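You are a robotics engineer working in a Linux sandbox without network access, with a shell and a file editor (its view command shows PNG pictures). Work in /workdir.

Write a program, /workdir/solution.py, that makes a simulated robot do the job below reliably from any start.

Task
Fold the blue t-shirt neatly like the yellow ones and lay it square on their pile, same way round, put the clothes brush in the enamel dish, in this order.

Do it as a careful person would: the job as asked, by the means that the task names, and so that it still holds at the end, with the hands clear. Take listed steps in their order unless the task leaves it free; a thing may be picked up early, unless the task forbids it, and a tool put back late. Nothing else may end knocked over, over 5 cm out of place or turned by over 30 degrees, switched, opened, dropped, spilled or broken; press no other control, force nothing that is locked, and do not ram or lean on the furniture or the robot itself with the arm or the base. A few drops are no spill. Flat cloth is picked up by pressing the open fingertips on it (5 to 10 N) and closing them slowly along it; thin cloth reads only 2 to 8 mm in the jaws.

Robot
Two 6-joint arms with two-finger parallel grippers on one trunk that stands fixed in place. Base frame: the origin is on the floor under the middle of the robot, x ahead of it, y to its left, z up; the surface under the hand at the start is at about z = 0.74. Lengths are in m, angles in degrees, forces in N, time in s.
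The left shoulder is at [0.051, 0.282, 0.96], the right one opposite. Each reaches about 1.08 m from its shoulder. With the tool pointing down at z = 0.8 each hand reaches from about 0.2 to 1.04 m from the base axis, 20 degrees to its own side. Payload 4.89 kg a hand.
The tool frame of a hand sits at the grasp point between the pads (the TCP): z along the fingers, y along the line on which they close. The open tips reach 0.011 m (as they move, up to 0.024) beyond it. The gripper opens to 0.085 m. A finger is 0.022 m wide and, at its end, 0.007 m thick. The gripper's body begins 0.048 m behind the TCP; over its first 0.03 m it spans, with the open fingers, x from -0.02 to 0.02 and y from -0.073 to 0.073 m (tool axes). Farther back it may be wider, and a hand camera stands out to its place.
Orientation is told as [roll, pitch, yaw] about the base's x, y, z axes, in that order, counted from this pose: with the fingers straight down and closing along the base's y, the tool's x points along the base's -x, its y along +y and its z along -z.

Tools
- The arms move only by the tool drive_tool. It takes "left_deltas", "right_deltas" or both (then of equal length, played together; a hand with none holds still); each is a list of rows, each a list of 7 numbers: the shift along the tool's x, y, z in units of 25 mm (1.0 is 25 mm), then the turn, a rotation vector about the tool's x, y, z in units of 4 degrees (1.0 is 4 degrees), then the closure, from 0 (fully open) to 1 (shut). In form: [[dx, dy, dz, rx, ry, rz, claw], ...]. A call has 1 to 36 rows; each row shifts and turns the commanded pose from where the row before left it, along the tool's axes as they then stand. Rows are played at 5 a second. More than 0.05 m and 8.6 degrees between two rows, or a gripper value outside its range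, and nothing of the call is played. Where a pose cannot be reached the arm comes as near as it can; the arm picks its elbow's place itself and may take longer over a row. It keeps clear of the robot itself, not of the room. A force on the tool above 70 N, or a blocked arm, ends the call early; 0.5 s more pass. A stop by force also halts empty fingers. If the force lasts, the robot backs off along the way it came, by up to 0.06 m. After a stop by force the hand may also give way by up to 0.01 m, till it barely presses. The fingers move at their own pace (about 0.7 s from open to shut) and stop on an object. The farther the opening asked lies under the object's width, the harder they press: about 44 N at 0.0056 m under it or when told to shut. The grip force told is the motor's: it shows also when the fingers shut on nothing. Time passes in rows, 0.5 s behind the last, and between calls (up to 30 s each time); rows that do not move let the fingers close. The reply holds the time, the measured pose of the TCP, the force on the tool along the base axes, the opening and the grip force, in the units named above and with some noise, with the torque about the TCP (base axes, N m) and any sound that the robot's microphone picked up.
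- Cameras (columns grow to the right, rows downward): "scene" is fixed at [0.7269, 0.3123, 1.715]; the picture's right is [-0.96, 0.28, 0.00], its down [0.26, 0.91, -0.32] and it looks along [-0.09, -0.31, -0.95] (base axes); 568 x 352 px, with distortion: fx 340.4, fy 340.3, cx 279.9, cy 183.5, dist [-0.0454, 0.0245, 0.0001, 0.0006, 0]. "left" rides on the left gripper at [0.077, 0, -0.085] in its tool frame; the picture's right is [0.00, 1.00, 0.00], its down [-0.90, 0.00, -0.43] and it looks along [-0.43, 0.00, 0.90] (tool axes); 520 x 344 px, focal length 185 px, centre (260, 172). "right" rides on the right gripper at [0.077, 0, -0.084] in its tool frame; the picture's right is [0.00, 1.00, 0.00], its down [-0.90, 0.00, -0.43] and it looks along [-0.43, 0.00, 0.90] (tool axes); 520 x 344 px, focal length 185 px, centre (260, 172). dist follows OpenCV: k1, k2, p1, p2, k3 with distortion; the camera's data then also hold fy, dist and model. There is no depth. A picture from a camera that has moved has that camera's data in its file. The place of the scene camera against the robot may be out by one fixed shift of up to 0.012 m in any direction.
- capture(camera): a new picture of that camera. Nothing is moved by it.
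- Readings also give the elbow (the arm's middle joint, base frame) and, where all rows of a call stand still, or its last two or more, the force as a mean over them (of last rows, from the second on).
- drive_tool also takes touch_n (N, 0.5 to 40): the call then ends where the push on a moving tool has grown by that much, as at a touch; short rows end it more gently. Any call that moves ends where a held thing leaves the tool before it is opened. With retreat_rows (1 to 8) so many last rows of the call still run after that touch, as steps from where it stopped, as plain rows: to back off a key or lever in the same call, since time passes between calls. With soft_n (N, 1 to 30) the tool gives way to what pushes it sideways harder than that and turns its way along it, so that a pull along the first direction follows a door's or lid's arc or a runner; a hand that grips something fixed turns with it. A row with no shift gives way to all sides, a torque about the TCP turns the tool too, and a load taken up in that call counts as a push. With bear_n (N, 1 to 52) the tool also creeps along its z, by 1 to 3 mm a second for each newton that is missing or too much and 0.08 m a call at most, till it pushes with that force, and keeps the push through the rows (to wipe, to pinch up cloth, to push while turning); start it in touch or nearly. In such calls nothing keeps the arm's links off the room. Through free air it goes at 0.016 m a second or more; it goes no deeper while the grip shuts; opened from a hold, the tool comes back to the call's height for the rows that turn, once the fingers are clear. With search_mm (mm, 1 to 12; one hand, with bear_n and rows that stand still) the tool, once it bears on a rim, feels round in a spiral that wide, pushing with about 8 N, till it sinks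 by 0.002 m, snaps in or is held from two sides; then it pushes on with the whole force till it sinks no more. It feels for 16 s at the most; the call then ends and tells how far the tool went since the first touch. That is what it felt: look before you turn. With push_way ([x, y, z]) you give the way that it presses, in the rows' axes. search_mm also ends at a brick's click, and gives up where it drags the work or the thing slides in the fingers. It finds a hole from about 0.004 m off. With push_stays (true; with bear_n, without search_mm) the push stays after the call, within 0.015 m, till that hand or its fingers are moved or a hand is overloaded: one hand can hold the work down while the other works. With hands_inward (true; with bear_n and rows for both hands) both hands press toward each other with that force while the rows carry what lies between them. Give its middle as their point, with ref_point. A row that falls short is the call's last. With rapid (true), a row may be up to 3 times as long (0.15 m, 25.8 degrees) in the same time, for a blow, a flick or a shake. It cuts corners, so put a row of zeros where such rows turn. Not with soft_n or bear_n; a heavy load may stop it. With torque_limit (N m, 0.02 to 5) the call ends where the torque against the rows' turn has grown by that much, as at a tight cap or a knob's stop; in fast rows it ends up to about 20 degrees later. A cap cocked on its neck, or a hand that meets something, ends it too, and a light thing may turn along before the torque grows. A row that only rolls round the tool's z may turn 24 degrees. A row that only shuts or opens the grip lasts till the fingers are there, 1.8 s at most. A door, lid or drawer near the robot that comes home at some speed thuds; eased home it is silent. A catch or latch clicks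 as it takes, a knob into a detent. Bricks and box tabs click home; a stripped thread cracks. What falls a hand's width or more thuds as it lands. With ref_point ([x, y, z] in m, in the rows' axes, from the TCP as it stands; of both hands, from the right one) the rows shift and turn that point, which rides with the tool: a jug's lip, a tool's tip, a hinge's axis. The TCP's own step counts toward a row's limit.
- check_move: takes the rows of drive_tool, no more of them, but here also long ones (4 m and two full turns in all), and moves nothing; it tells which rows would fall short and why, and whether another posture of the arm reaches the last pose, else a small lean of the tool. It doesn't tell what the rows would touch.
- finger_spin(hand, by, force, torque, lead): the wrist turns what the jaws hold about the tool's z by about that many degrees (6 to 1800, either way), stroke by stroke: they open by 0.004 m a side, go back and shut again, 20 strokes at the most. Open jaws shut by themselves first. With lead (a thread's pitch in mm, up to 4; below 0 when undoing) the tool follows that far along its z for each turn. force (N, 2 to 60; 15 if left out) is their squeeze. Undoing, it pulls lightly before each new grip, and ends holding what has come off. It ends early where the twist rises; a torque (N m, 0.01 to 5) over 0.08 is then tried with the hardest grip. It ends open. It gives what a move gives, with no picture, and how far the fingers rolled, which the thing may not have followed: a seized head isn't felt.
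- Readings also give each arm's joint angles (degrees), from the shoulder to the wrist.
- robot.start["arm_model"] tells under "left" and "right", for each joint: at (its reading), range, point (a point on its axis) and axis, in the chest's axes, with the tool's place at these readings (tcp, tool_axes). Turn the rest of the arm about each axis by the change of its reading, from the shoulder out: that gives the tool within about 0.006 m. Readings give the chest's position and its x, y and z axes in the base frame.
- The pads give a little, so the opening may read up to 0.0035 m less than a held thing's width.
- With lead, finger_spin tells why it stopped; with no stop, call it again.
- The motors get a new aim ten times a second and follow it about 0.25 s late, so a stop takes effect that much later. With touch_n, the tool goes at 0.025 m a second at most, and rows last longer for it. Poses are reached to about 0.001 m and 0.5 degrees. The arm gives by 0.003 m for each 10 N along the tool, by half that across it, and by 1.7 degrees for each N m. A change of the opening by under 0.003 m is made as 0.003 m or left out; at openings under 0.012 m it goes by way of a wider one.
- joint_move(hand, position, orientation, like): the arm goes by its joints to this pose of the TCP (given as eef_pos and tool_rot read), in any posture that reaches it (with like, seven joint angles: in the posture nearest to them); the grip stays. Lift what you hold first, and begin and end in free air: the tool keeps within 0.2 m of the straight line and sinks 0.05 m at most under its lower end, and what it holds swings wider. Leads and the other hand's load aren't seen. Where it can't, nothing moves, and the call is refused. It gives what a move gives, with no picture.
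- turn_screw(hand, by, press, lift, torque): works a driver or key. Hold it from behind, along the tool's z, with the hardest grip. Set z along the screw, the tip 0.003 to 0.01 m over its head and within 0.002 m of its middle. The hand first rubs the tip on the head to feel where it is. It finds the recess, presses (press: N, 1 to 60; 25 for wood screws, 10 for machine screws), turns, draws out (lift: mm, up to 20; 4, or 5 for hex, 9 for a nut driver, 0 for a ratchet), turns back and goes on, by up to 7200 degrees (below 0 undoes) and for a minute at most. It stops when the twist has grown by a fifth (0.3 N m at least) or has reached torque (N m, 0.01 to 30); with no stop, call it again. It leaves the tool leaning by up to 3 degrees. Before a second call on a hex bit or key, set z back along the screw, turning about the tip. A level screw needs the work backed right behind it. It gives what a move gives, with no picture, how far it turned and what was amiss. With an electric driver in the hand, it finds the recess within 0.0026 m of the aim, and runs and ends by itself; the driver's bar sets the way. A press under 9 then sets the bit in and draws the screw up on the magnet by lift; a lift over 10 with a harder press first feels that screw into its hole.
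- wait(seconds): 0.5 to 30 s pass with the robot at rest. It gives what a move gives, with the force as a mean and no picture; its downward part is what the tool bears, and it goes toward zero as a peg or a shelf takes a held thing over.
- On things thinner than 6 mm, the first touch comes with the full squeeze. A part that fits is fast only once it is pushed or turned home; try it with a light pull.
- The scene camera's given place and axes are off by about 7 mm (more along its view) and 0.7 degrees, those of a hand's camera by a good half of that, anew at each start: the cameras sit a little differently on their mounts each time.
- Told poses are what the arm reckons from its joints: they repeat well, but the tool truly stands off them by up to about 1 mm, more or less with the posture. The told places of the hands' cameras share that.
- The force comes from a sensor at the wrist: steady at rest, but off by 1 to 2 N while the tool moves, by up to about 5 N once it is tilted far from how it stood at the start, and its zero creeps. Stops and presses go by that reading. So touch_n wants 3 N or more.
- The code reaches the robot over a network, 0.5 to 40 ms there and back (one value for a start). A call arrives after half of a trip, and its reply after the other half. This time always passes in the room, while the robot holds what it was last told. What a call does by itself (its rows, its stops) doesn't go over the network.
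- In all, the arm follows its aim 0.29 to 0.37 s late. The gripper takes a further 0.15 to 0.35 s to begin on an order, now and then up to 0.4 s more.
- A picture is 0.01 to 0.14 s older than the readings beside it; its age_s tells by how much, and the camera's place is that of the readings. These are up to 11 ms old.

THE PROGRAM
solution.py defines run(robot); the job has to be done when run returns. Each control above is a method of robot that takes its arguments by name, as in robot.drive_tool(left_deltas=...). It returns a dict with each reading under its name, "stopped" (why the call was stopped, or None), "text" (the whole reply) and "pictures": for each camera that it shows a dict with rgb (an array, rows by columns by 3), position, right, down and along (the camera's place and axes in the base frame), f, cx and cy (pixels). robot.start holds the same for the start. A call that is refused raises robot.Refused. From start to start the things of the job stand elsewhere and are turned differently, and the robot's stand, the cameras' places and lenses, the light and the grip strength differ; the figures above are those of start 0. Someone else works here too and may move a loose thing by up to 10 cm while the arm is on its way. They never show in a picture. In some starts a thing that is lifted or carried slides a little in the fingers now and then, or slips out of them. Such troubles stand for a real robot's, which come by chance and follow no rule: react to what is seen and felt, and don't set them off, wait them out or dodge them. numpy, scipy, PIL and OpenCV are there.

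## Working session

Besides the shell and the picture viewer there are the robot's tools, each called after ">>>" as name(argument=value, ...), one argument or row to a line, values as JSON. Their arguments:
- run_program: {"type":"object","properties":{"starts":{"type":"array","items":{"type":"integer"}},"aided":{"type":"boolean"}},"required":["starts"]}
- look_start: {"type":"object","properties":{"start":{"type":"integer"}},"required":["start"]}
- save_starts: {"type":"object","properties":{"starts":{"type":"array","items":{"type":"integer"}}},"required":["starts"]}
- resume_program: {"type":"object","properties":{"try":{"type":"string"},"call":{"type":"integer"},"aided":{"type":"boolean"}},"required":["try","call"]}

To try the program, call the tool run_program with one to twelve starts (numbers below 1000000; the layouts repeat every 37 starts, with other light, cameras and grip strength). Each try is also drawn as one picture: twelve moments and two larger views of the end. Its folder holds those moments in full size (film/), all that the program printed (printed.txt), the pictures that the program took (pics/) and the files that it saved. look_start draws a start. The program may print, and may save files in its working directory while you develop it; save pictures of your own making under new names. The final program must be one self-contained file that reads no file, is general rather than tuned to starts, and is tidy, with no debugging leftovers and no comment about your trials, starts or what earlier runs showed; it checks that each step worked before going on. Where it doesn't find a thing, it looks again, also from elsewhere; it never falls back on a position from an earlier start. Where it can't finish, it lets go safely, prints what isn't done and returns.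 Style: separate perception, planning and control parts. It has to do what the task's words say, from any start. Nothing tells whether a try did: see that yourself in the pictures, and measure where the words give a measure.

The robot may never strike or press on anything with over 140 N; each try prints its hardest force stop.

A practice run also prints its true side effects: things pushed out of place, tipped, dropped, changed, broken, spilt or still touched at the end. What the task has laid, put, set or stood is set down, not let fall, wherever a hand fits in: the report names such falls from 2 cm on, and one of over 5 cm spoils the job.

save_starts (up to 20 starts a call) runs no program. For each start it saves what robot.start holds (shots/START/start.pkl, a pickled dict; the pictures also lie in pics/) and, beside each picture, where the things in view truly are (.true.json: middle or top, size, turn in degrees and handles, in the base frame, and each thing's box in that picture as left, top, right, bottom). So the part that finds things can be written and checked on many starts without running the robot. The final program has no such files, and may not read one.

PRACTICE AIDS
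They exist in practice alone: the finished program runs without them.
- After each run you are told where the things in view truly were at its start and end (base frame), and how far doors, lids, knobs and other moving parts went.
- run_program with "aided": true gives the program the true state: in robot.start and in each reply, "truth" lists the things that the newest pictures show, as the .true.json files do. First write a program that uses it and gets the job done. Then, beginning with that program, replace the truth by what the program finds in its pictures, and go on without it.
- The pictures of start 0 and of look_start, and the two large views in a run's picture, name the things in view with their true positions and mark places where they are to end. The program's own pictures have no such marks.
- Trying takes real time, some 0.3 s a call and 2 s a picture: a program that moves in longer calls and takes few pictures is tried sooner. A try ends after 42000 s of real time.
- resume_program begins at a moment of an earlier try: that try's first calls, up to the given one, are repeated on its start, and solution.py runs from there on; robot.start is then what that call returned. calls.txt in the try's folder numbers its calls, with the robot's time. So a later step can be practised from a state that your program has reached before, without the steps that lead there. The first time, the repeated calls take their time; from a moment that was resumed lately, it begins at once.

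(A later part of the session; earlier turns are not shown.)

View /workdir/view/m.png

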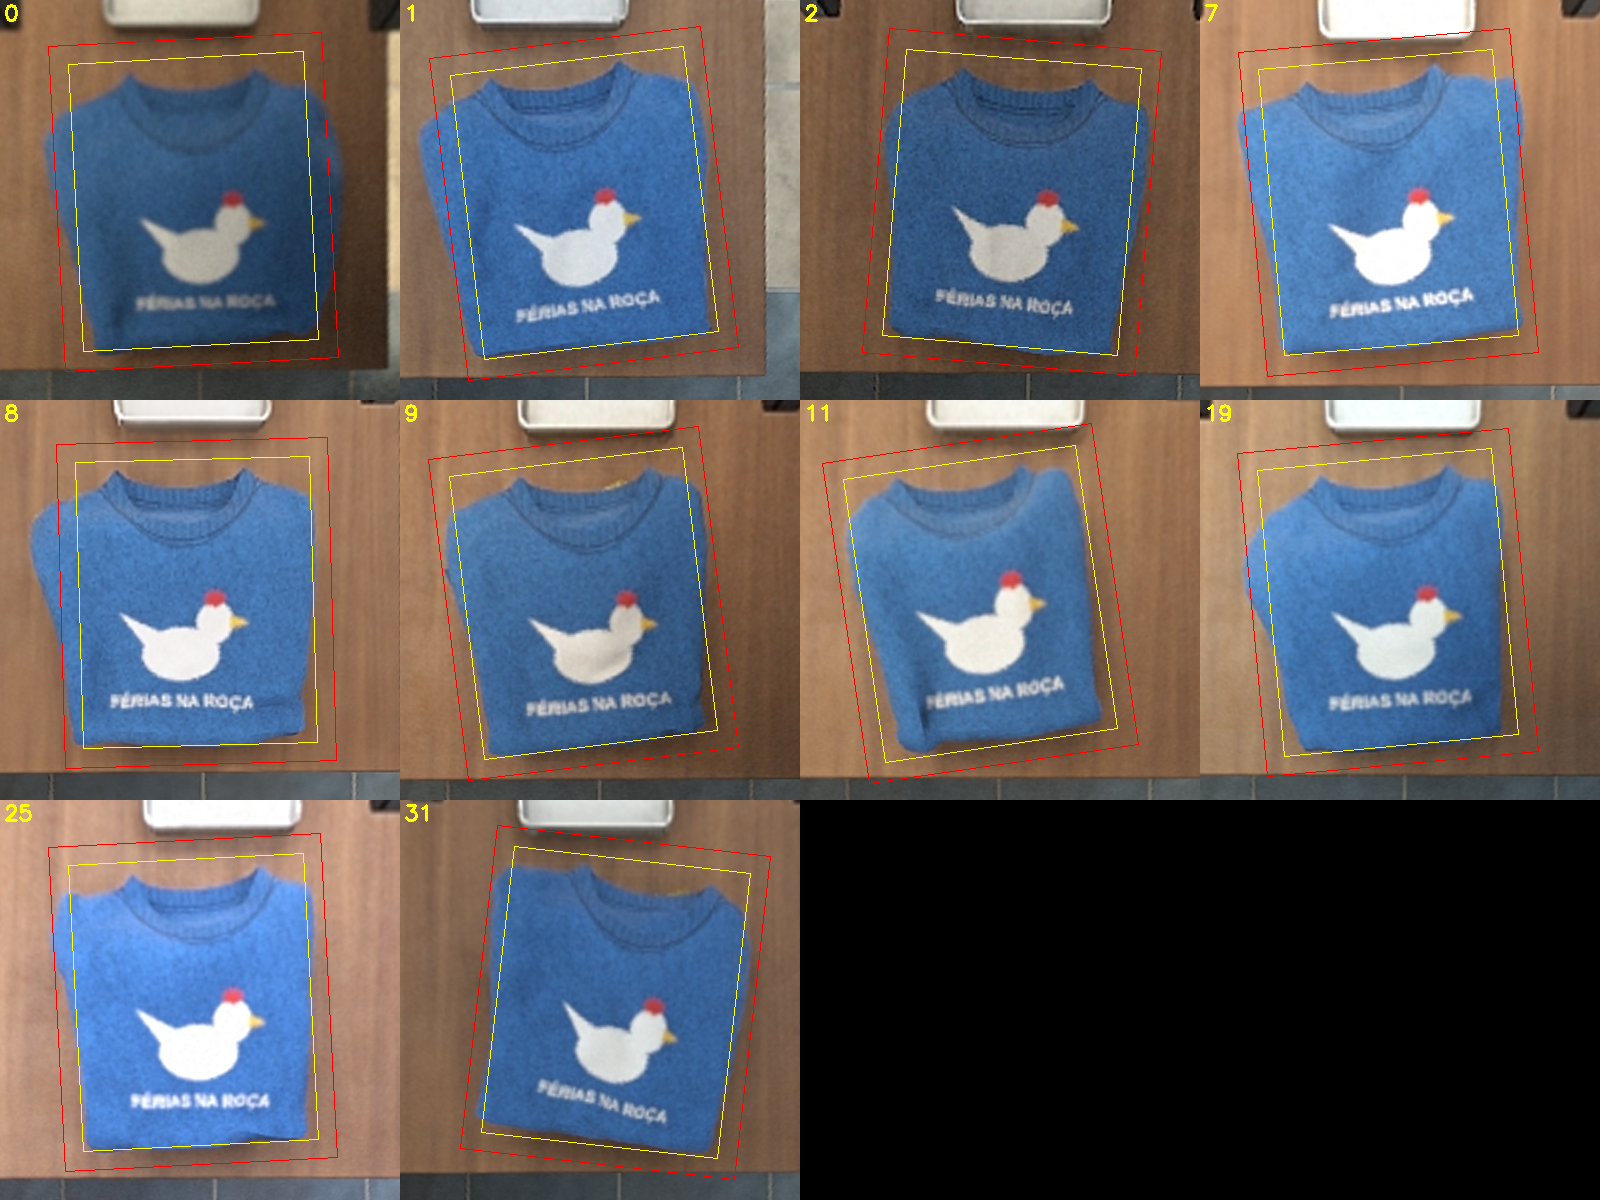

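View /workdir/runs/008_start8/film.png

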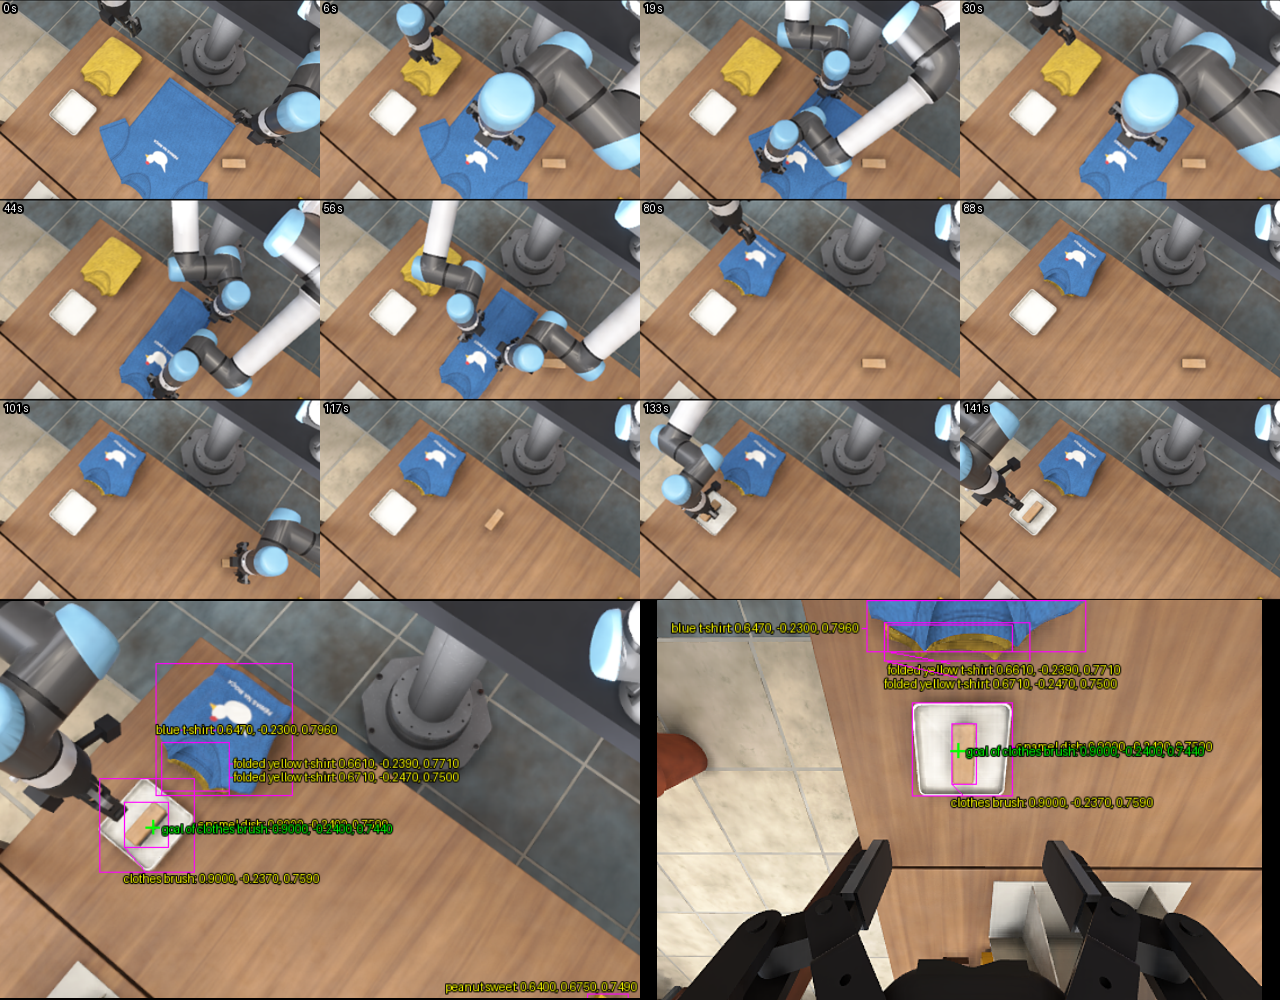

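```bash
cd /workdir && cat dev/mont.py; for s in 8 9 2 31; do grep -n "== packet" runs/008_start$s/log.txt; ls runs/008_start$s/pics/*left.png | tr '\n' ' ' | sed 's#runs/008_start[0-9]*/pics/##g'; echo; done; cat runs/008_start8/log.txt | cut -c1-260 | head -90
```

```text
import sys,cv2,numpy as np,glob
# mont.py run cols scale [flip] names...
run,cols,sc=sys.argv[1],int(sys.argv[2]),float(sys.argv[3])
ims=[]
for n in sys.argv[4:]:
    for f in sorted(glob.glob(f'/workdir/runs/{run}*/pics/{n}*.png')):
        im=cv2.imread(f)
        if 'scene' not in f: im=im[::-1,::-1]
        im=cv2.resize(im,(int(540*sc),int(346*sc)),interpolation=cv2.INTER_CUBIC if sc>1 else cv2.INTER_AREA); cv2.putText(im,f.split('/')[-1][:-4],(4,16),0,0.55,(0,255,255),2); ims.append(im)
while len(ims)%cols: ims.append(np.zeros_like(ims[0]))
cv2.imwrite('/workdir/view/m.png',np.vstack([np.hstack(ims[k:k+cols]) for k in range(0,len(ims),cols)]))
52:== packet (call 50) G(o=[ 0.5435 -0.2326] hd=1.8 w=0.1943 l=0.2194 L=0.120 R=0.107 whole=True) [  3.   8. -10.  34.]
000_left.png 004_left.png 012_left.png 026_left.png 029_left.png 043_left.png 046_left.png 054_left.png 064_left.png 073_left.png 075_left.png 
54:== packet (call 54) G(o=[ 0.5478 -0.2386] hd=4.7 w=0.1793 l=0.2167 L=0.108 R=0.101 whole=True) [  1.  12. -10.  10.]
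000_left.png 004_left.png 012_left.png 026_left.png 028_left.png 031_left.png 045_left.png 048_left.png 051_left.png 059_left.png 069_left.png 078_left.png 080_left.png 
54:== packet (call 54) G(o=[ 0.5417 -0.111 ] hd=-6.6 w=0.1894 l=0.2213 L=0.111 R=0.103 whole=True) [  4.  12. -10.  14.]
000_left.png 004_left.png 011_left.png 025_left.png 027_left.png 031_left.png 045_left.png 047_left.png 050_left.png 058_left.png 068_left.png 077_left.png 080_left.png 082_left.png 
54:== packet (call 54) G(o=[ 0.5486 -0.2404] hd=-9.0 w=0.1962 l=0.2170 L=0.114 R=0.102 whole=True) [  2.  10. -11.  15.]
000_left.png 004_left.png 012_left.png 025_left.png 028_left.png 031_left.png 045_left.png 048_left.png 051_left.png 059_left.png 069_left.png 078_left.png 081_left.png 091_left.png 093_left.png 
{'GRIP_INSET': 0.025, 'SIDE_SHOT': True}
#2 n=7 ['l', 'r'] t=3.2 rt=10 l[0.768, 0.1286, 1.1305] F[0.1, 0.9, 0.4] w0.0853 g0.1 r[0.6681, -0.2536, 1.0403] F[0.3, -0.3, -0.2] w0.0853 g0.0
== look (call 4) G(o=[0.5467 0.1387] hd=-0.5 w=0.3295 l=0.4397 L=0.256 R=0.256 whole=True) G(o=[ 0.5514 -0.2381] hd=1.3 w=0.1761 l=0.2172 L=0.091 R=0.092 whole=True)
   truth blue {'corners': [[0.891, 0.392, 0.743], [0.545, 0.307, 0.742], [0.545, -0.026, 0.742], [0.891, -0.112, 0.743]], 'top_z': 0.748, 'own_corners': [[0.545, 0.307, 0.742], [0.545, -0.026, 0.742], [0.891, -0.112, 0.743], [0.891, 0.392, 0.743]], 'neck': [0.
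#5 n=5 ['r'] t=6.0 rt=23 r[0.6602, -0.237, 0.8443] F[-0.4, -0.2, 0.2] w0.0197 g0.1
#6 n=16 ['r', ('touch_n', 3.0)] t=8.6 rt=36 r[0.66, -0.2372, 0.8051] F[0.1, 0.4, -0.1] w0.0197 g0.1 !! stopped in row 10 (right hand): the force on the tool changed by as much as was asked; the commanded pose now 
#7 n=3 ['r'] t=9.8 rt=42 r[0.6593, -0.237, 0.9054] F[0.0, 0.2, -0.6] w0.0197 g0.0
== survey (call 7) 0.7810617490506456 T(o=[0.6785 0.363 ] hd=127.9 True)
#8 check every row is in reach
#9 n=8 ['l', 'r'] t=12.9 rt=55 l[0.9302, 0.0393, 0.8486] F[-0.5, 1.5, -0.5] w0.0451 g0.2 r[0.5663, 0.0439, 0.8459] F[0.2, 0.1, -0.2] w0.0448 g0.0
== has_moved (call 11) False G(o=[0.5467 0.1387] hd=-0.5 w=0.3295 l=0.4397 L=0.256 R=0.256 whole=True)
#12 n=2 ['l', 'r'] t=14.3 rt=118 l[0.93, 0.0404, 0.7715] F[-0.3, 1.1, -0.8] w0.0451 g0.1 r[0.5661, 0.0428, 0.7702] F[0.0, -0.1, 0.4] w0.0448 g0.1
#13 n=11 ['l', 'r', ('bear_n', 9.0)] t=17.7 rt=508 l[0.9354, 0.0625, 0.7677] F[-1.8, 0.6, 10.9] w0.0043 g9.6 r[0.5668, 0.0654, 0.7663] F[0.6, -3.0, 9.7] w0.0041 g6.2
#14 n=2 ['l', 'r'] t=18.7 rt=619 l[0.9289, 0.0683, 0.7842] F[0.7, 0.6, 0.2] w0.0041 g9.1 r[0.5654, 0.0707, 0.7837] F[0.3, -0.3, -0.8] w0.0041 g5.7
== take_up (call 14) True
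#15 n=9 ['l', 'r'] t=21.2 rt=871 l[0.9307, 0.1873, 0.9146] F[-0.4, 0.9, -0.7] w0.0041 g9.5 r[0.5673, 0.1905, 0.9121] F[0.7, 0.1, -0.5] w0.0041 g5.4
#16 n=11 ['l', 'r'] t=24.9 rt=1242 l[0.9296, 0.0621, 0.7795] F[0.4, 0.9, -0.3] w0.0041 g9.1 r[0.5663, 0.0632, 0.7788] F[0.0, 0.2, -0.1] w0.0041 g6.0
#17 n=2 ['l', 'r'] t=26.3 rt=1332 l[0.9303, 0.0615, 0.7795] F[1.0, 0.4, -0.1] w0.0251 g0.0 r[0.5663, 0.0632, 0.7789] F[-0.4, 0.5, -0.2] w0.0248 g0.1
#18 n=3 ['l', 'r'] t=27.5 rt=1400 l[0.917, 0.0617, 0.8763] F[1.1, 0.9, 0.0] w0.0251 g0.1 r[0.5662, 0.063, 0.8785] F[0.6, 0.2, -0.7] w0.0248 g0.0
#19 n=8 ['l', 'r'] t=29.9 rt=1407 l[0.766, 0.135, 1.1311] F[1.3, 0.2, -0.3] w0.0853 g0.0 r[0.6606, -0.2348, 1.0413] F[0.2, 0.4, 0.1] w0.0848 g0.0
== look (call 21) G(o=[0.5488 0.1687] hd=0.6 w=0.2581 l=0.4363 L=0.216 R=0.133 whole=True) G(o=[ 0.5497 -0.2388] hd=1.6 w=0.1749 l=0.2176 L=0.090 R=0.091 whole=True)
   truth blue {'corners': [[0.894, 0.389, 0.742], [0.547, 0.303, 0.742], [0.549, 0.042, 0.754], [0.959, 0.045, 0.752]], 'top_z': 0.765, 'own_corners': [[0.547, 0.303, 0.742], [0.546, 0.094, 0.742], [0.884, 0.166, 0.741], [0.894, 0.389, 0.742]], 'neck': [0.978,
#22 check every row is in reach
#23 n=12 ['l', 'r'] t=33.5 rt=1421 l[0.9299, 0.2311, 0.8485] F[0.5, 0.3, -0.4] w0.0451 g0.0 r[0.5694, 0.2269, 0.8443] F[-0.4, -0.1, 0.0] w0.0448 g0.1
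== has_moved (call 25) False G(o=[0.5488 0.1687] hd=0.6 w=0.2581 l=0.4363 L=0.216 R=0.133 whole=True)
#26 n=2 ['l', 'r'] t=34.7 rt=1445 l[0.9301, 0.2319, 0.7723] F[0.2, 0.1, 0.3] w0.0451 g0.1 r[0.5681, 0.2266, 0.7703] F[0.1, 0.0, 0.6] w0.0448 g0.0
#27 n=11 ['l', 'r', ('bear_n', 9.0)] t=38.1 rt=1571 l[0.9358, 0.2107, 0.7677] F[0.3, 4.1, 9.2] w0.0049 g6.8 r[0.5693, 0.2051, 0.7661] F[1.6, 0.9, 9.4] w0.0041 g11.1
#28 n=1 ['l', 'r'] t=39.1 rt=1605 l[0.9285, 0.2024, 0.7846] F[0.3, 1.1, 0.1] w0.0049 g6.5 r[0.5679, 0.1987, 0.7834] F[0.3, 0.2, -0.2] w0.0035 g10.8
== take_up (call 28) True
#29 n=9 ['l', 'r'] t=41.6 rt=1672 l[0.9313, 0.0841, 0.9141] F[0.6, 1.3, -0.4] w0.0049 g6.1 r[0.5699, 0.0801, 0.9134] F[0.5, 0.3, 0.1] w0.0035 g10.9
#30 n=11 ['l', 'r'] t=44.4 rt=1767 l[0.9296, 0.2108, 0.7806] F[0.5, 0.2, 0.2] w0.0049 g6.2 r[0.5685, 0.2071, 0.7775] F[0.2, 0.1, 0.3] w0.0035 g10.6
#31 n=2 ['l', 'r'] t=45.8 rt=1827 l[0.9296, 0.2111, 0.7804] F[0.8, -0.5, 0.0] w0.0248 g0.1 r[0.5685, 0.2071, 0.7774] F[0.1, -0.2, -0.1] w0.0248 g0.1
#32 n=4 ['l', 'r'] t=47.3 rt=1878 l[0.9171, 0.2111, 0.877] F[1.0, 0.9, -0.5] w0.0248 g0.1 r[0.5681, 0.207, 0.8776] F[0.1, 0.3, -0.2] w0.0248 g0.2
#33 n=11 ['l', 'r'] t=51.0 rt=1888 l[0.7671, 0.1722, 1.1304] F[0.8, 0.5, -0.4] w0.0848 g0.0 r[0.659, -0.2345, 1.0404] F[-0.2, -0.3, 0.0] w0.0853 g0.1
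== look (call 35) G(o=[0.5484 0.1305] hd=0.7 w=0.1817 l=0.4370 L=0.092 R=0.097 whole=True) G(o=[ 0.5506 -0.2388] hd=1.6 w=0.1750 l=0.2168 L=0.090 R=0.091 whole=True)
   truth blue {'corners': [[0.961, 0.226, 0.741], [0.551, 0.22, 0.743], [0.552, 0.039, 0.75], [0.961, 0.047, 0.752]], 'top_z': 0.769, 'own_corners': [[0.55, 0.162, 0.742], [0.55, 0.095, 0.741], [0.882, 0.168, 0.741], [0.898, 0.107, 0.745]], 'neck': [0.977, 0.1
#36 check every row is in reach
#37 n=12 ['l', 'r'] t=55.1 rt=1904 l[0.7605, 0.2026, 0.8479] F[0.2, 0.6, -0.2] w0.0448 g0.0 r[0.7607, 0.0611, 0.8476] F[-0.2, 0.5, -0.8] w0.0451 g0.0
== has_moved (call 39) False G(o=[0.5484 0.1305] hd=0.7 w=0.1817 l=0.4370 L=0.092 R=0.097 whole=True)
#40 n=2 ['l', 'r'] t=56.4 rt=1933 l[0.7597, 0.2031, 0.771] F[0.7, 1.0, -0.1] w0.0448 g0.1 r[0.7614, 0.0626, 0.771] F[0.3, 0.5, 0.2] w0.0451 g0.0
#41 n=11 ['l', 'r', ('bear_n', 9.0)] t=59.9 rt=2099 l[0.7829, 0.2019, 0.7687] F[0.0, 0.9, 9.3] w0.0067 g23.4 r[0.7848, 0.0651, 0.769] F[0.2, 0.8, 10.4] w0.0065 g23.6
#42 n=1 ['l', 'r'] t=60.7 rt=2153 l[0.787, 0.2039, 0.7852] F[0.5, 0.2, -0.7] w0.0065 g22.8 r[0.7884, 0.0618, 0.784] F[0.1, 0.5, -0.5] w0.0059 g21.7
== take_up (call 42) True
#43 n=26 ['l', 'r'] t=67.4 rt=2421 l[0.767, -0.1623, 1.0254] F[0.3, 0.8, -0.7] w0.0059 g21.2 r[0.7716, -0.302, 1.0239] F[-1.2, 0.6, -1.4] w0.0059 g21.9
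== has_moved (call 45) False G(o=[ 0.5506 -0.2388] hd=1.6 w=0.1750 l=0.2168 L=0.090 R=0.091 whole=True)
== follow (call 45) G(o=[ 0.5466 -0.2453] hd=1.1 w=0.1750 l=0.2168 L=0.090 R=0.091 whole=True)
   truth blue {'corners': [[0.828, -0.127, 0.826], [0.744, -0.14, 0.828], [0.741, -0.308, 0.814], [0.824, -0.331, 0.83]], 'top_z': 1.02, 'own_corners': [[0.77, -0.186, 0.807], [0.777, -0.282, 0.805], [0.778, -0.22, 0.866], [0.795, -0.222, 0.845]], 'neck': [0.8
#46 n=16 ['l', 'r'] t=72.4 rt=2662 l[0.5481, -0.1687, 0.8206] F[1.0, 0.1, 0.3] w0.0059 g20.7 r[0.5522, -0.3105, 0.821] F[0.4, 1.4, -0.9] w0.0059 g21.5
#47 n=2 ['l', 'r'] t=74.0 rt=2746 l[0.5481, -0.1687, 0.8205] F[1.2, 0.3, 0.5] w0.0251 g0.1 r[0.5522, -0.3105, 0.821] F[0.2, 0.9, -1.2] w0.0248 g0.1
#48 n=4 ['l', 'r'] t=75.5 rt=2784 l[0.5335, -0.1642, 0.9163] F[0.4, 0.3, -0.2] w0.0251 g0.0 r[0.5371, -0.3159, 0.9169] F[-0.8, 0.8, -1.4] w0.0248 g0.0
#49 n=17 ['l', 'r'] t=80.3 rt=2797 l[0.561, 0.5693, 1.0386] F[-0.1, 0.4, 0.5] w0.0853 g0.1 r[0.6592, -0.2359, 1.0404] F[0.1, -0.1, 0.1] w0.0853 g0.0
== packet (call 50) G(o=[ 0.5435 -0.2326] hd=1.8 w=0.1943 l=0.2194 L=0.120 R=0.107 whole=True) [  3.   8. -10.  34.]
   truth blue {'corners': [[0.729, -0.107, 0.783], [0.548, -0.146, 0.805], [0.553, -0.321, 0.799], [0.746, -0.337, 0.793]], 'top_z': 0.816, 'own_corners': [[0.738, -0.181, 0.786], [0.726, -0.28, 0.795], [0.69, -0.22, 0.795], [0.72, -0.224, 0.794]], 'neck': [0.
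#51 n=13 ['l', 'r'] t=84.5 rt=2810 l[0.6582, 0.035, 0.8502] F[1.3, 0.9, -1.1] w0.0853 g0.1 r[0.5606, -0.5692, 1.1019] F[0.2, 0.0, 0.4] w0.0853 g0.0
#53 n=13 ['l'] t=87.8 rt=2820 l[0.5614, 0.5698, 1.0394] F[0.9, 0.3, 0.2] w0.0853 g0.0
#55 n=11 ['r'] t=90.8 rt=2830 r[0.9065, -0.248, 0.9977] F[0.1, 0.2, 0.3] w0.0853 g0.0
== dish (call 56) T(o=[ 0.901 -0.237] hd=90.0 True)
   truth dish {'yaw': -90.0}
   truth dish {'centre': [0.9, -0.24, 0.75], 'yaw': -90.0, 'tilt': 0}
#57 n=11 ['r'] t=94.6 rt=2841 r[0.561, -0.5728, 1.0397] F[0.1, -0.2, 0.0] w0.0853 g0.0
#58 n=6 ['l'] t=96.6 rt=2848 l[0.6796, 0.3626, 0.9599] F[0.3, 0.9, 0.0] w0.0853 g0.0
== brush (call 59) T(o=[0.6738 0.3745] hd=125.2 True)
   truth brush {'centre': [0.675, 0.376, 0.755], 'yaw': -144.0, 'tilt': 0}
#60 n=9 ['l'] t=99.1 rt=2855 l[0.6731, 0.3744, 0.8271] F[0.3, 0.1, 0.3] w0.0853 g0.1
#62 n=1 ['l'] t=100.7 rt=2860 l[0.6731, 0.3765, 0.8067] F[0.7, 0.5, -0.1] w0.0651 g0.0
#63 n=9 ['l', ('touch_n', 6.0)] t=103.1 rt=2868 l[0.673, 0.3765, 0.7674] F[-0.1, 0.5, -0.4] w0.0651 g0.1
#64 n=3 ['l'] t=105.0 rt=2873 l[0.6729, 0.3765, 0.7676] F[-0.2, 0.8, 0.1] w0.034 g30.0
== grip (call 64) True T(o=[0.6735 0.3763] hd=125.3 True)
#65 n=11 ['l'] t=107.8 rt=2885 l[0.6774, 0.0973, 0.8052] F[-0.1, 1.7, -0.6] w0.034 g30.4
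#66 n=10 ['l', ('touch_n', 4.0)] t=110.4 rt=2896 l[0.6772, 0.0974, 0.7677] F[-0.1, 0.4, -0.5] w0.034 g30.8 !! stopped in row 10 (left hand): the force on the tool changed by as much as was asked; the commanded pose now l
#67 n=2 ['l'] t=111.8 rt=2899 l[0.6772, 0.0974, 0.7677] F[0.4, 0.4, 0.2] w0.0556 g0.2
#68 n=3 ['l'] t=113.1 rt=2903 l[0.6775, 0.0974, 0.8673] F[0.5, 0.8, -0.3] w0.0556 g0.0
#69 n=12 ['l'] t=117.0 rt=2911 l[0.5595, 0.5704, 1.0383] F[0.4, 0.6, -0.2] w0.0853 g0.1
#70 n=16 ['r'] t=120.9 rt=2921 r[0.6775, 0.0974, 0.9593] F[0.0, -0.6, 0.1] w0.0853 g0.0
== brush (call 71) T(o=[0.6783 0.1   ] hd=0.0 True)
   truth brush {'centre': [0.679, 0.098, 0.755], 'yaw': -89.0, 'tilt': 0}
#72 n=4 ['r'] t=122.5 rt=2925 r[0.6785, 0.1008, 0.8268] F[0.1, -0.5, 0.1] w0.0853 g0.1
#74 n=1 ['r'] t=124.0 rt=2930 r[0.6779, 0.0988, 0.8078] F[0.1, -0.3, 0.4] w0.0651 g0.1
#75 n=9 ['r', ('touch_n', 6.0)] t=126.5 rt=2936 r[0.678, 0.0989, 0.7684] F[0.0, 0.5, 0.4] w0.0651 g0.1
#76 n=3 ['r'] t=128.3 rt=2941 r[0.678, 0.0989, 0.7683] F[0.1, 0.2, 1.0] w0.034 g31.0
== grip (call 76) True T(o=[0.678 0.099] hd=1.7 True)
#77 n=14 ['r'] t=132.6 rt=2956 r[0.9007, -0.2365, 0.8034] F[-0.4, 0.0, -0.1] w0.034 g31.3
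== has_moved (call 78) False T(o=[ 0.901 -0.237] hd=90.0 True)
#79 n=9 ['r', ('touch_n', 4.0)] t=134.9 rt=2965 r[0.9011, -0.2367, 0.7723] F[-0.4, -0.2, 1.4] w0.034 g31.5 !! stopped in row 9 (right hand): the force on the tool changed by as much as was asked; the commanded pose now l
#80 n=2 ['r'] t=137.4 rt=2971 r[0.9, -0.2375, 0.7725] F[-0.1, 0.1, 0.7] w0.0556 g0.0
#81 n=4 ['r'] t=138.8 rt=2974 r[0.9002, -0.2379, 0.8721] F[-0.3, 0.2, -0.5] w0.0556 g0.1
== to_dish (call 81) T(o=[ 0.901 -0.237] hd=90.0 True)
#82 n=2 ['r'] t=139.9 rt=2977 r[0.9008, -0.2368, 0.9597] F[0.0, 0.2, -0.3] w0.0853 g0.2
== brush (call 83) T(o=[ 0.9    -0.2347] hd=-1.3 True)
   truth brush {'centre': [0.9, -0.237, 0.759], 'yaw': -90.0, 'tilt': 0}
```

```bash
cd /workdir && python3 - <<'E'
import cv2,numpy as np
ims=[]
for s,n in ((8,64),(9,69),(2,68),(31,69)):
    im=cv2.imread(f'runs/008_start{s}/pics/{n:03d}_left.png')[::-1,::-1]
    ims.append(cv2.resize(im,None,fx=1.6,fy=1.6,interpolation=cv2.INTER_CUBIC))
cv2.imwrite('view/m.png',np.vstack([np.hstack(ims[:2]),np.hstack(ims[2:])]))
ims=[]
for s,n in ((8,54),(9,59),(2,58),(31,59)):
  for h,k in (('left',n),('right',n+1)):
    im=cv2.imread(f'runs/008_start{s}/pics/{k:03d}_{h}.png')[::-1,::-1]
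    ims.append(im)
cv2.imwrite('view/m2.png',np.vstack([np.hstack(ims[k:k+2]) for k in (0,2,4,6)]))
E
ls runs/008_start8/film
```

```text
00_0s.png
01_6s.png
02_19s.png
03_30s.png
04_44s.png
05_56s.png
06_80s.png
07_88s.png
08_101s.png
09_117s.png
10_133s.png
11_141s.png
```

View /workdir/view/m.png

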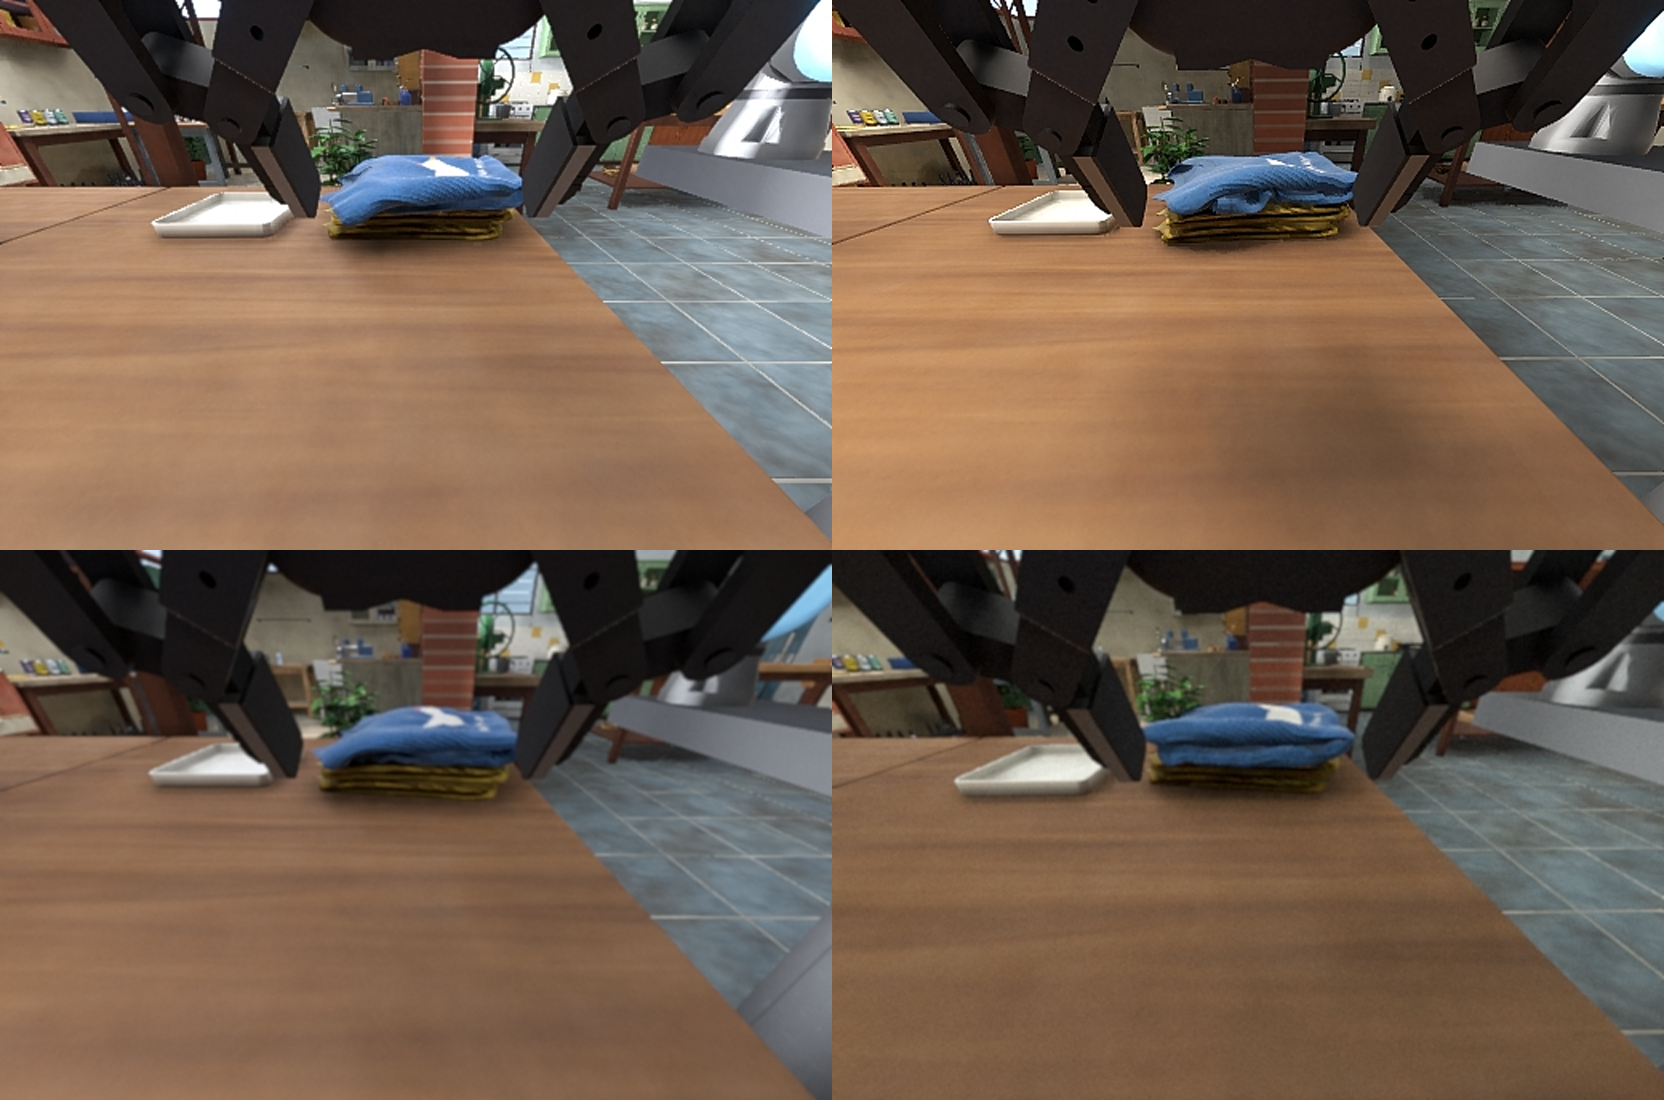

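View /workdir/view/m2.png

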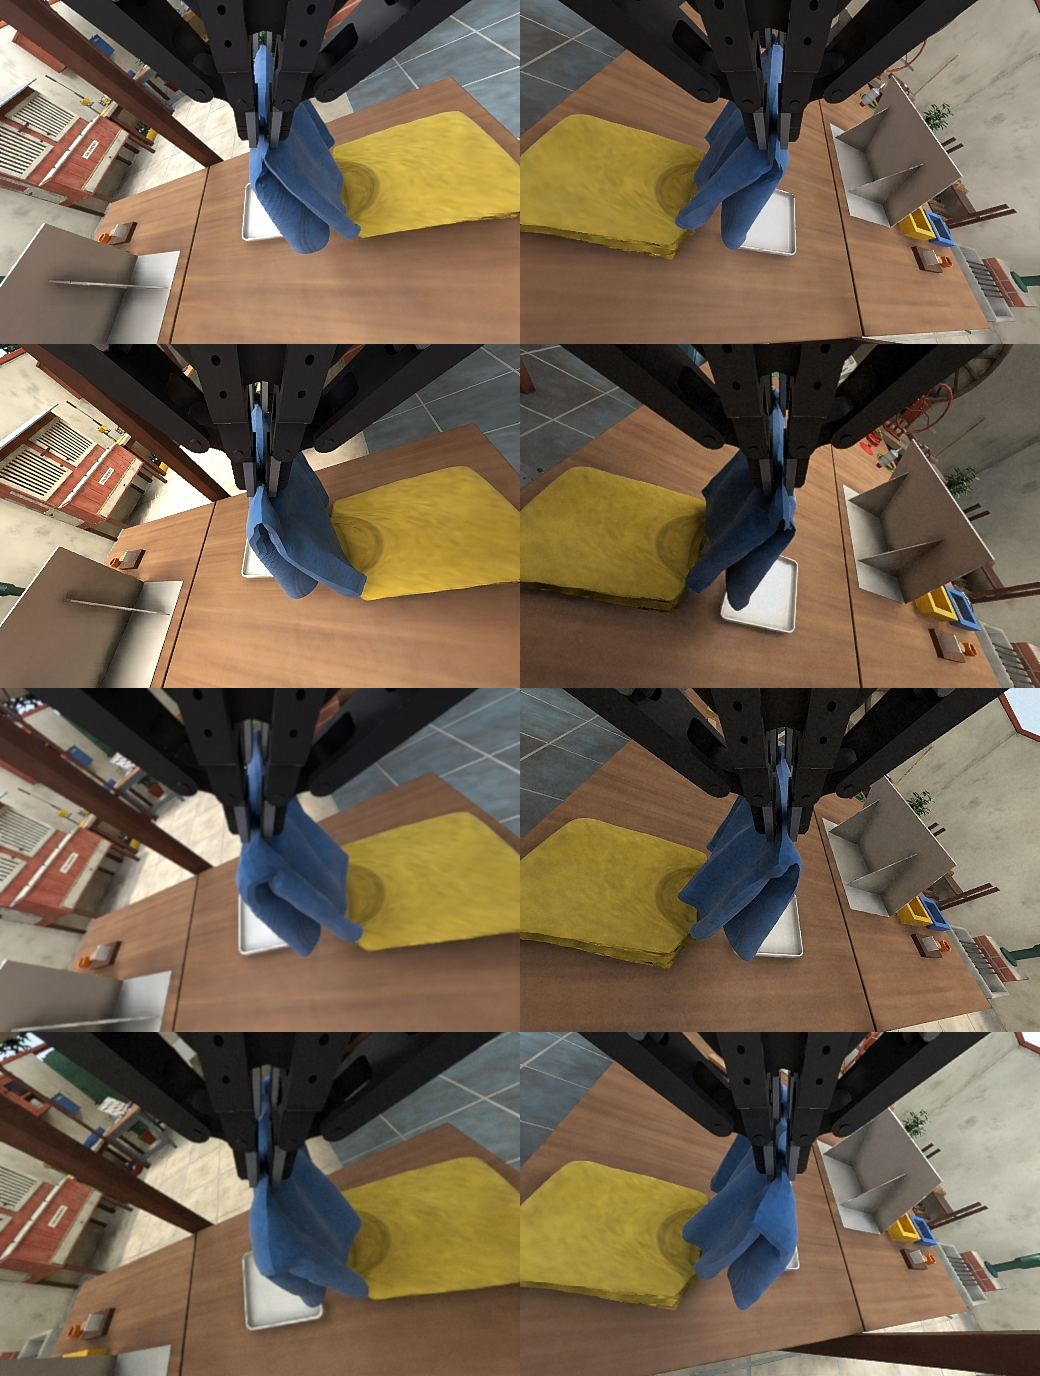

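```bash
cd /workdir && cat > dev/stages.py <<'E'
import sys,re,glob,ast,numpy as np
np.set_printoptions(linewidth=200,suppress=True)
for d in sorted(glob.glob(f'/workdir/runs/{sys.argv[1]}_*'),key=lambda d:int(re.findall(r'\d+',d)[-1])):
    L=open(d+'/log.txt').read().split('\n'); print(d.split('_')[-1],L[0])
    for i,l in enumerate(L):
        if l.startswith('   truth blue'):
            t=ast.literal_eval(l[len('   truth blue '):]); tag=L[i-1].split()[1]
            n=np.array(t['neck']); oc=(np.array(t['own_corners'])-n)*1e3; c=(np.array(t['corners'])-n)*1e3
            if abs(oc[2,1])>240 and abs(oc[3,1])>240: continue
            f=lambda a:' '.join('(%4d %4d %3d)'%tuple(p) for p in a)
            print(f'   {tag:7s} top {t["top_z"]:.3f} own',f(oc),'| box',f(c))
E
python3 dev/stages.py 008; grep -n "drag\|DRAG" dev/src_v1/*.py
```

```text
start0 {'GRIP_INSET': 0.045}
   look    top 0.766 own (-429  168   0) (-424  -46  -1) ( -87   33  -1) ( -80  253   0) | box ( -80  253   0) (-429  168   0) (-420  -91   0) ( -13  -84  15)
   look    top 0.763 own (-426   39   0) (-423  -43  -1) ( -89   27  -1) ( -77  -27   3) | box ( -12   97   9) (-424   90  12) (-422  -93  19) ( -11  -95  10)
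   follow  top 1.025 own ( -27   88   7) ( -53  -81  -9) ( -25  -53  14) ( -22   18  35) | box (  34  105  28) ( -64   95  19) ( -64  -82  -5) (  15 -131  25)
   packet  top 0.822 own ( -42  105 -21) ( -37  -88   5) ( -32  -64   2) ( -41   22   0) | box ( -38  129  -8) (-220   75  26) (-199  -96  18) ( -11 -112  -4)
start1 {'GRIP_INSET': 0.035, 'SPREAD': 0.008}
   look    top 0.762 own (-431  163   0) (-429  -41  -1) ( -85   34  -1) ( -84  251   0) | box ( -84  251   0) (-431  163   0) (-425  -98   5) ( -16  -92   6)
   look    top 0.764 own (-430   41   0) (-426  -44  -1) ( -85   30  -1) ( -89  -33   2) | box (  14   53   3) (-427   87   7) (-423 -102   0) ( -10  -89   7)
   follow  top 1.022 own ( -45   60  -8) ( -28  -41   5) ( -30    6  55) ( -13   -5  50) | box (  13   96  36) ( -68   79   9) ( -20 -108 199) (  22 -104  20)
   packet  top 0.819 own ( -26   70   9) ( -35  -49  13) ( -62    1   4) ( -46    0  14) | box ( -35  110   7) (-216   61  17) (-199 -120  20) (  -3 -112   2)
start2 {'GRIP_INSET': 0.045, 'SIDE_SHOT': True}
   look    top 0.761 own (-430  168   0) (-426  -30  -1) ( -90   32  -1) ( -83  254   1) | box ( -83  254   1) (-430  168   0) (-426  -90   8) ( -14  -91  14)
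   look    top 0.767 own (-430   36   0) (-423  -38  -1) ( -94   25  -1) ( -88   -5   9) | box (  -5   78  11) (-427   86  11) (-423 -100   8) ( -10  -97  10)
   follow  top 1.023 own ( -34   54   2) ( -44  -33  10) ( -44   12  55) ( -27   -6  67) | box (  14   94  20) ( -62   84  10) ( -51  -86 167) (  16 -100  19)
   packet  top 0.820 own ( -22   54   3) ( -47  -32   2) ( -72   21  15) ( -69   -8  18) | box (-201  103  18) (-219  -68  17) ( -18  -96  10) ( -10  107  -1)
start7 {'GRIP_INSET': 0.05, 'SPREAD': 0.008}
   look    top 0.762 own (-429  168   0) (-424  -28  -1) ( -85   37  -1) ( -80  254   0) | box ( -80  254   0) (-429  168   0) (-424  -87  12) ( -13  -87   5)
   look    top 0.763 own (-427   56   0) (-424  -30  -1) ( -90   35   2) ( -86  -30   3) | box ( -20   96  -1) (-425  100   5) (-423  -96   6) (  -9  -86  12)
   follow  top 1.020 own ( -32   47   0) ( -24  -47  -1) ( -31    7  48) ( -17    6  52) | box (  28   94  21) ( -54   81 102) ( -47  -92   3) (  31  -92  14)
   packet  top 0.817 own ( -20   47   3) ( -19  -66   8) ( -51    2   6) ( -53   10  17) | box ( -24  105  17) (-217   65  18) (-193 -120  19) (   3 -115  14)
start8 {'GRIP_INSET': 0.025, 'SIDE_SHOT': True}
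   look    top 0.765 own (-430  167   0) (-431  -41   0) ( -93   31  -1) ( -83  254   0) | box ( -83  254   0) (-430  167   0) (-428  -93  12) ( -19  -90  10)
   look    top 0.769 own (-426   24   0) (-426  -42  -1) ( -94   31  -1) ( -78  -30   3) | box ( -16   89  -1) (-425   82   1) (-424  -98   8) ( -16  -90  10)
   follow  top 1.020 own ( -42   42   1) ( -35  -53  -1) ( -34    8  59) ( -17    6  38) | box (  15  101  19) ( -68   88  21) ( -71  -79   7) (  11 -103  23)
   packet  top 0.816 own ( -19   49   3) ( -31  -50  12) ( -67   10  12) ( -37    6  11) | box ( -28  123   0) (-208   84  22) (-203  -91  16) ( -11 -107  10)
start9 {'GRIP_INSET': 0.035, 'WIDTH_EXTRA': -0.012, 'SIDE_SHOT': True}
   look    top 0.766 own (-428  169   0) (-423  -46   0) ( -93   39  -1) ( -81  253   0) | box ( -81  253   0) (-428  169   0) (-417  -93   0) (  14  -55   1)
   look    top 0.765 own (-423   18   0) (-422  -48   0) ( -92   37  -1) ( -74  -31   3) | box ( -10   86  15) (-424   84   9) (-422  -89   9) (  -7  -79   6)
   follow  top 1.021 own ( -46   55   0) ( -22  -32  -2) ( -43   30  61) ( -11   -7  41) | box (  17   98  13) ( -75   98  11) ( -49  -66   3) (  28  -79  32)
   packet  top 0.822 own ( -42   66   9) (  -8  -36   4) ( -77   25   4) ( -36   -6  11) | box ( -25  113   3) (-213   76  23) (-192  -94  23) (  -4  -94   7)
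start11 {'GRIP_INSET': 0.045, 'WIDTH_EXTRA': -0.012}
   look    top 0.764 own (-429  170   0) (-428  -25  -1) ( -98   21  -1) ( -81  254   1) | box ( -81  254   1) (-429  170   0) (-427  -86  11) (  14  -53   2)
   look    top 0.764 own (-428   25   0) (-425  -29   0) ( -99   26  -1) ( -81  -26   3) | box (  16   52   1) (-424   83   3) (-422  -91   9) (   1  -70   5)
   follow  top 1.022 own ( -38   36  -1) ( -45  -19   9) ( -41    0  52) ( -16  -32  70) | box (   5   89  16) ( -84   54  22) ( -23  -90 206) (  32  -80  22)
   packet  top 0.825 own ( -28   42   8) ( -43  -19   7) ( -70    4  16) ( -54  -37  25) | box ( -23   92   2) (-210   44  27) (-191 -110  21) (   6  -85  16)
start19 {'GRIP_INSET': 0.025, 'WIDTH_EXTRA': -0.02}
   look    top 0.762 own (-426  169   0) (-423  -23  -1) ( -86   54  -1) ( -77  252   1) | box ( -77  252   1) (-426  169   0) (-423  -82   0) (  -6  -80  14)
   look    top 0.764 own (-424   21  -1) (-423  -17   0) ( -90   51   1) ( -76  -46   3) | box ( -14   91  -1) (-423   87   6) (-423  -87   1) (  -6  -87   3)
   follow  top 1.025 own ( -54   37  12) ( -35  -13   7) ( -33   30  49) ( -20   11  24) | box (   6  111  24) ( -66   90  19) ( -68  -67  13) (  25  -86  14)
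   packet  top 0.825 own ( -60   43  14) ( -35   -3   3) ( -63   37  13) ( -33   19  -1) | box ( -41  117  -9) (-219   66  18) (-206  -95  13) (   1  -91   6)
start25 {'GRIP_INSET': 0.06, 'WIDTH_EXTRA': -0.012}
   look    top 0.759 own (-430  166   0) (-426  -39   0) ( -92   45  -1) ( -83  253   1) | box ( -83  253   1) (-430  166   0) (-424  -92   9) (  -7  -84  13)
   look    top 0.766 own (-422   21  -1) (-424  -33  -1) ( -94   44   4) ( -73  -35   3) | box ( -23   98  10) (-423   85   9) (-423  -88  10) (  -7  -89   6)
   follow  top 1.020 own ( -32   38  15) ( -27  -13   5) ( -34   28  64) (  -6   -3  44) | box (  31   99  19) ( -49   90 181) ( -34  -69 136) (  29  -81  16)
   packet  top 0.824 own ( -52   41  19) ( -29  -20   4) ( -77   28  19) ( -39   -2  14) | box ( -11  105  17) (-212   83  17) (-199  -85  25) (   0  -90   5)
start31 {'GRIP_INSET': 0.06, 'SIDE_SHOT': True}
   look    top 0.763 own (-429  173   0) (-427  -56   0) ( -92   40  -1) ( -81  254   0) | box ( -81  254   0) (-429  173   0) (-425  -97  21) ( -18  -87   1)
   look    top 0.771 own (-421   28   0) (-425  -63   0) ( -95   35  -1) ( -69  -27   3) | box ( -16   90  27) (-424   75   1) (-422 -104  22) ( -15  -94   2)
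   follow  top 1.020 own ( -27   77  -5) ( -25  -18 -13) ( -43   20  62) ( -30   19  36) | box ( -54  117  -1) ( -62  -60 193) (  -5  -88  39) (  15  113  22)
   packet  top 0.820 own (  -3   72   8) (  -7  -44   4) ( -73   21  15) ( -47   16  20) | box (-185  135  22) (-213  -52   9) ( -24  -83   6) (   2  120  18)
dev/src_v1/c_plan.py:93:def plan_side_fold(reach, shirt, side, line, drag, table_z):
dev/src_v1/c_plan.py:94:    """Tuck under what lies beyond v = line; drag pulls the whole shirt on toward that side."""
dev/src_v1/c_plan.py:100:                     (gather + 0.75 * lift, 0.8 * lift), (gather + 0.25 * lift - drag / 2, 0.3 * lift),
dev/src_v1/c_plan.py:101:                     (gather - drag, 0.012)]
dev/src_v1/e_task.py:54:        drag = np.clip(self.shirt.middle[1] - 0.15, 0.005, 0.06)
dev/src_v1/e_task.py:55:        self.carry_out(plan_side_fold(self.reach, self.shirt, -1, -width / 2 - 0.003, drag, self.table_z))
```

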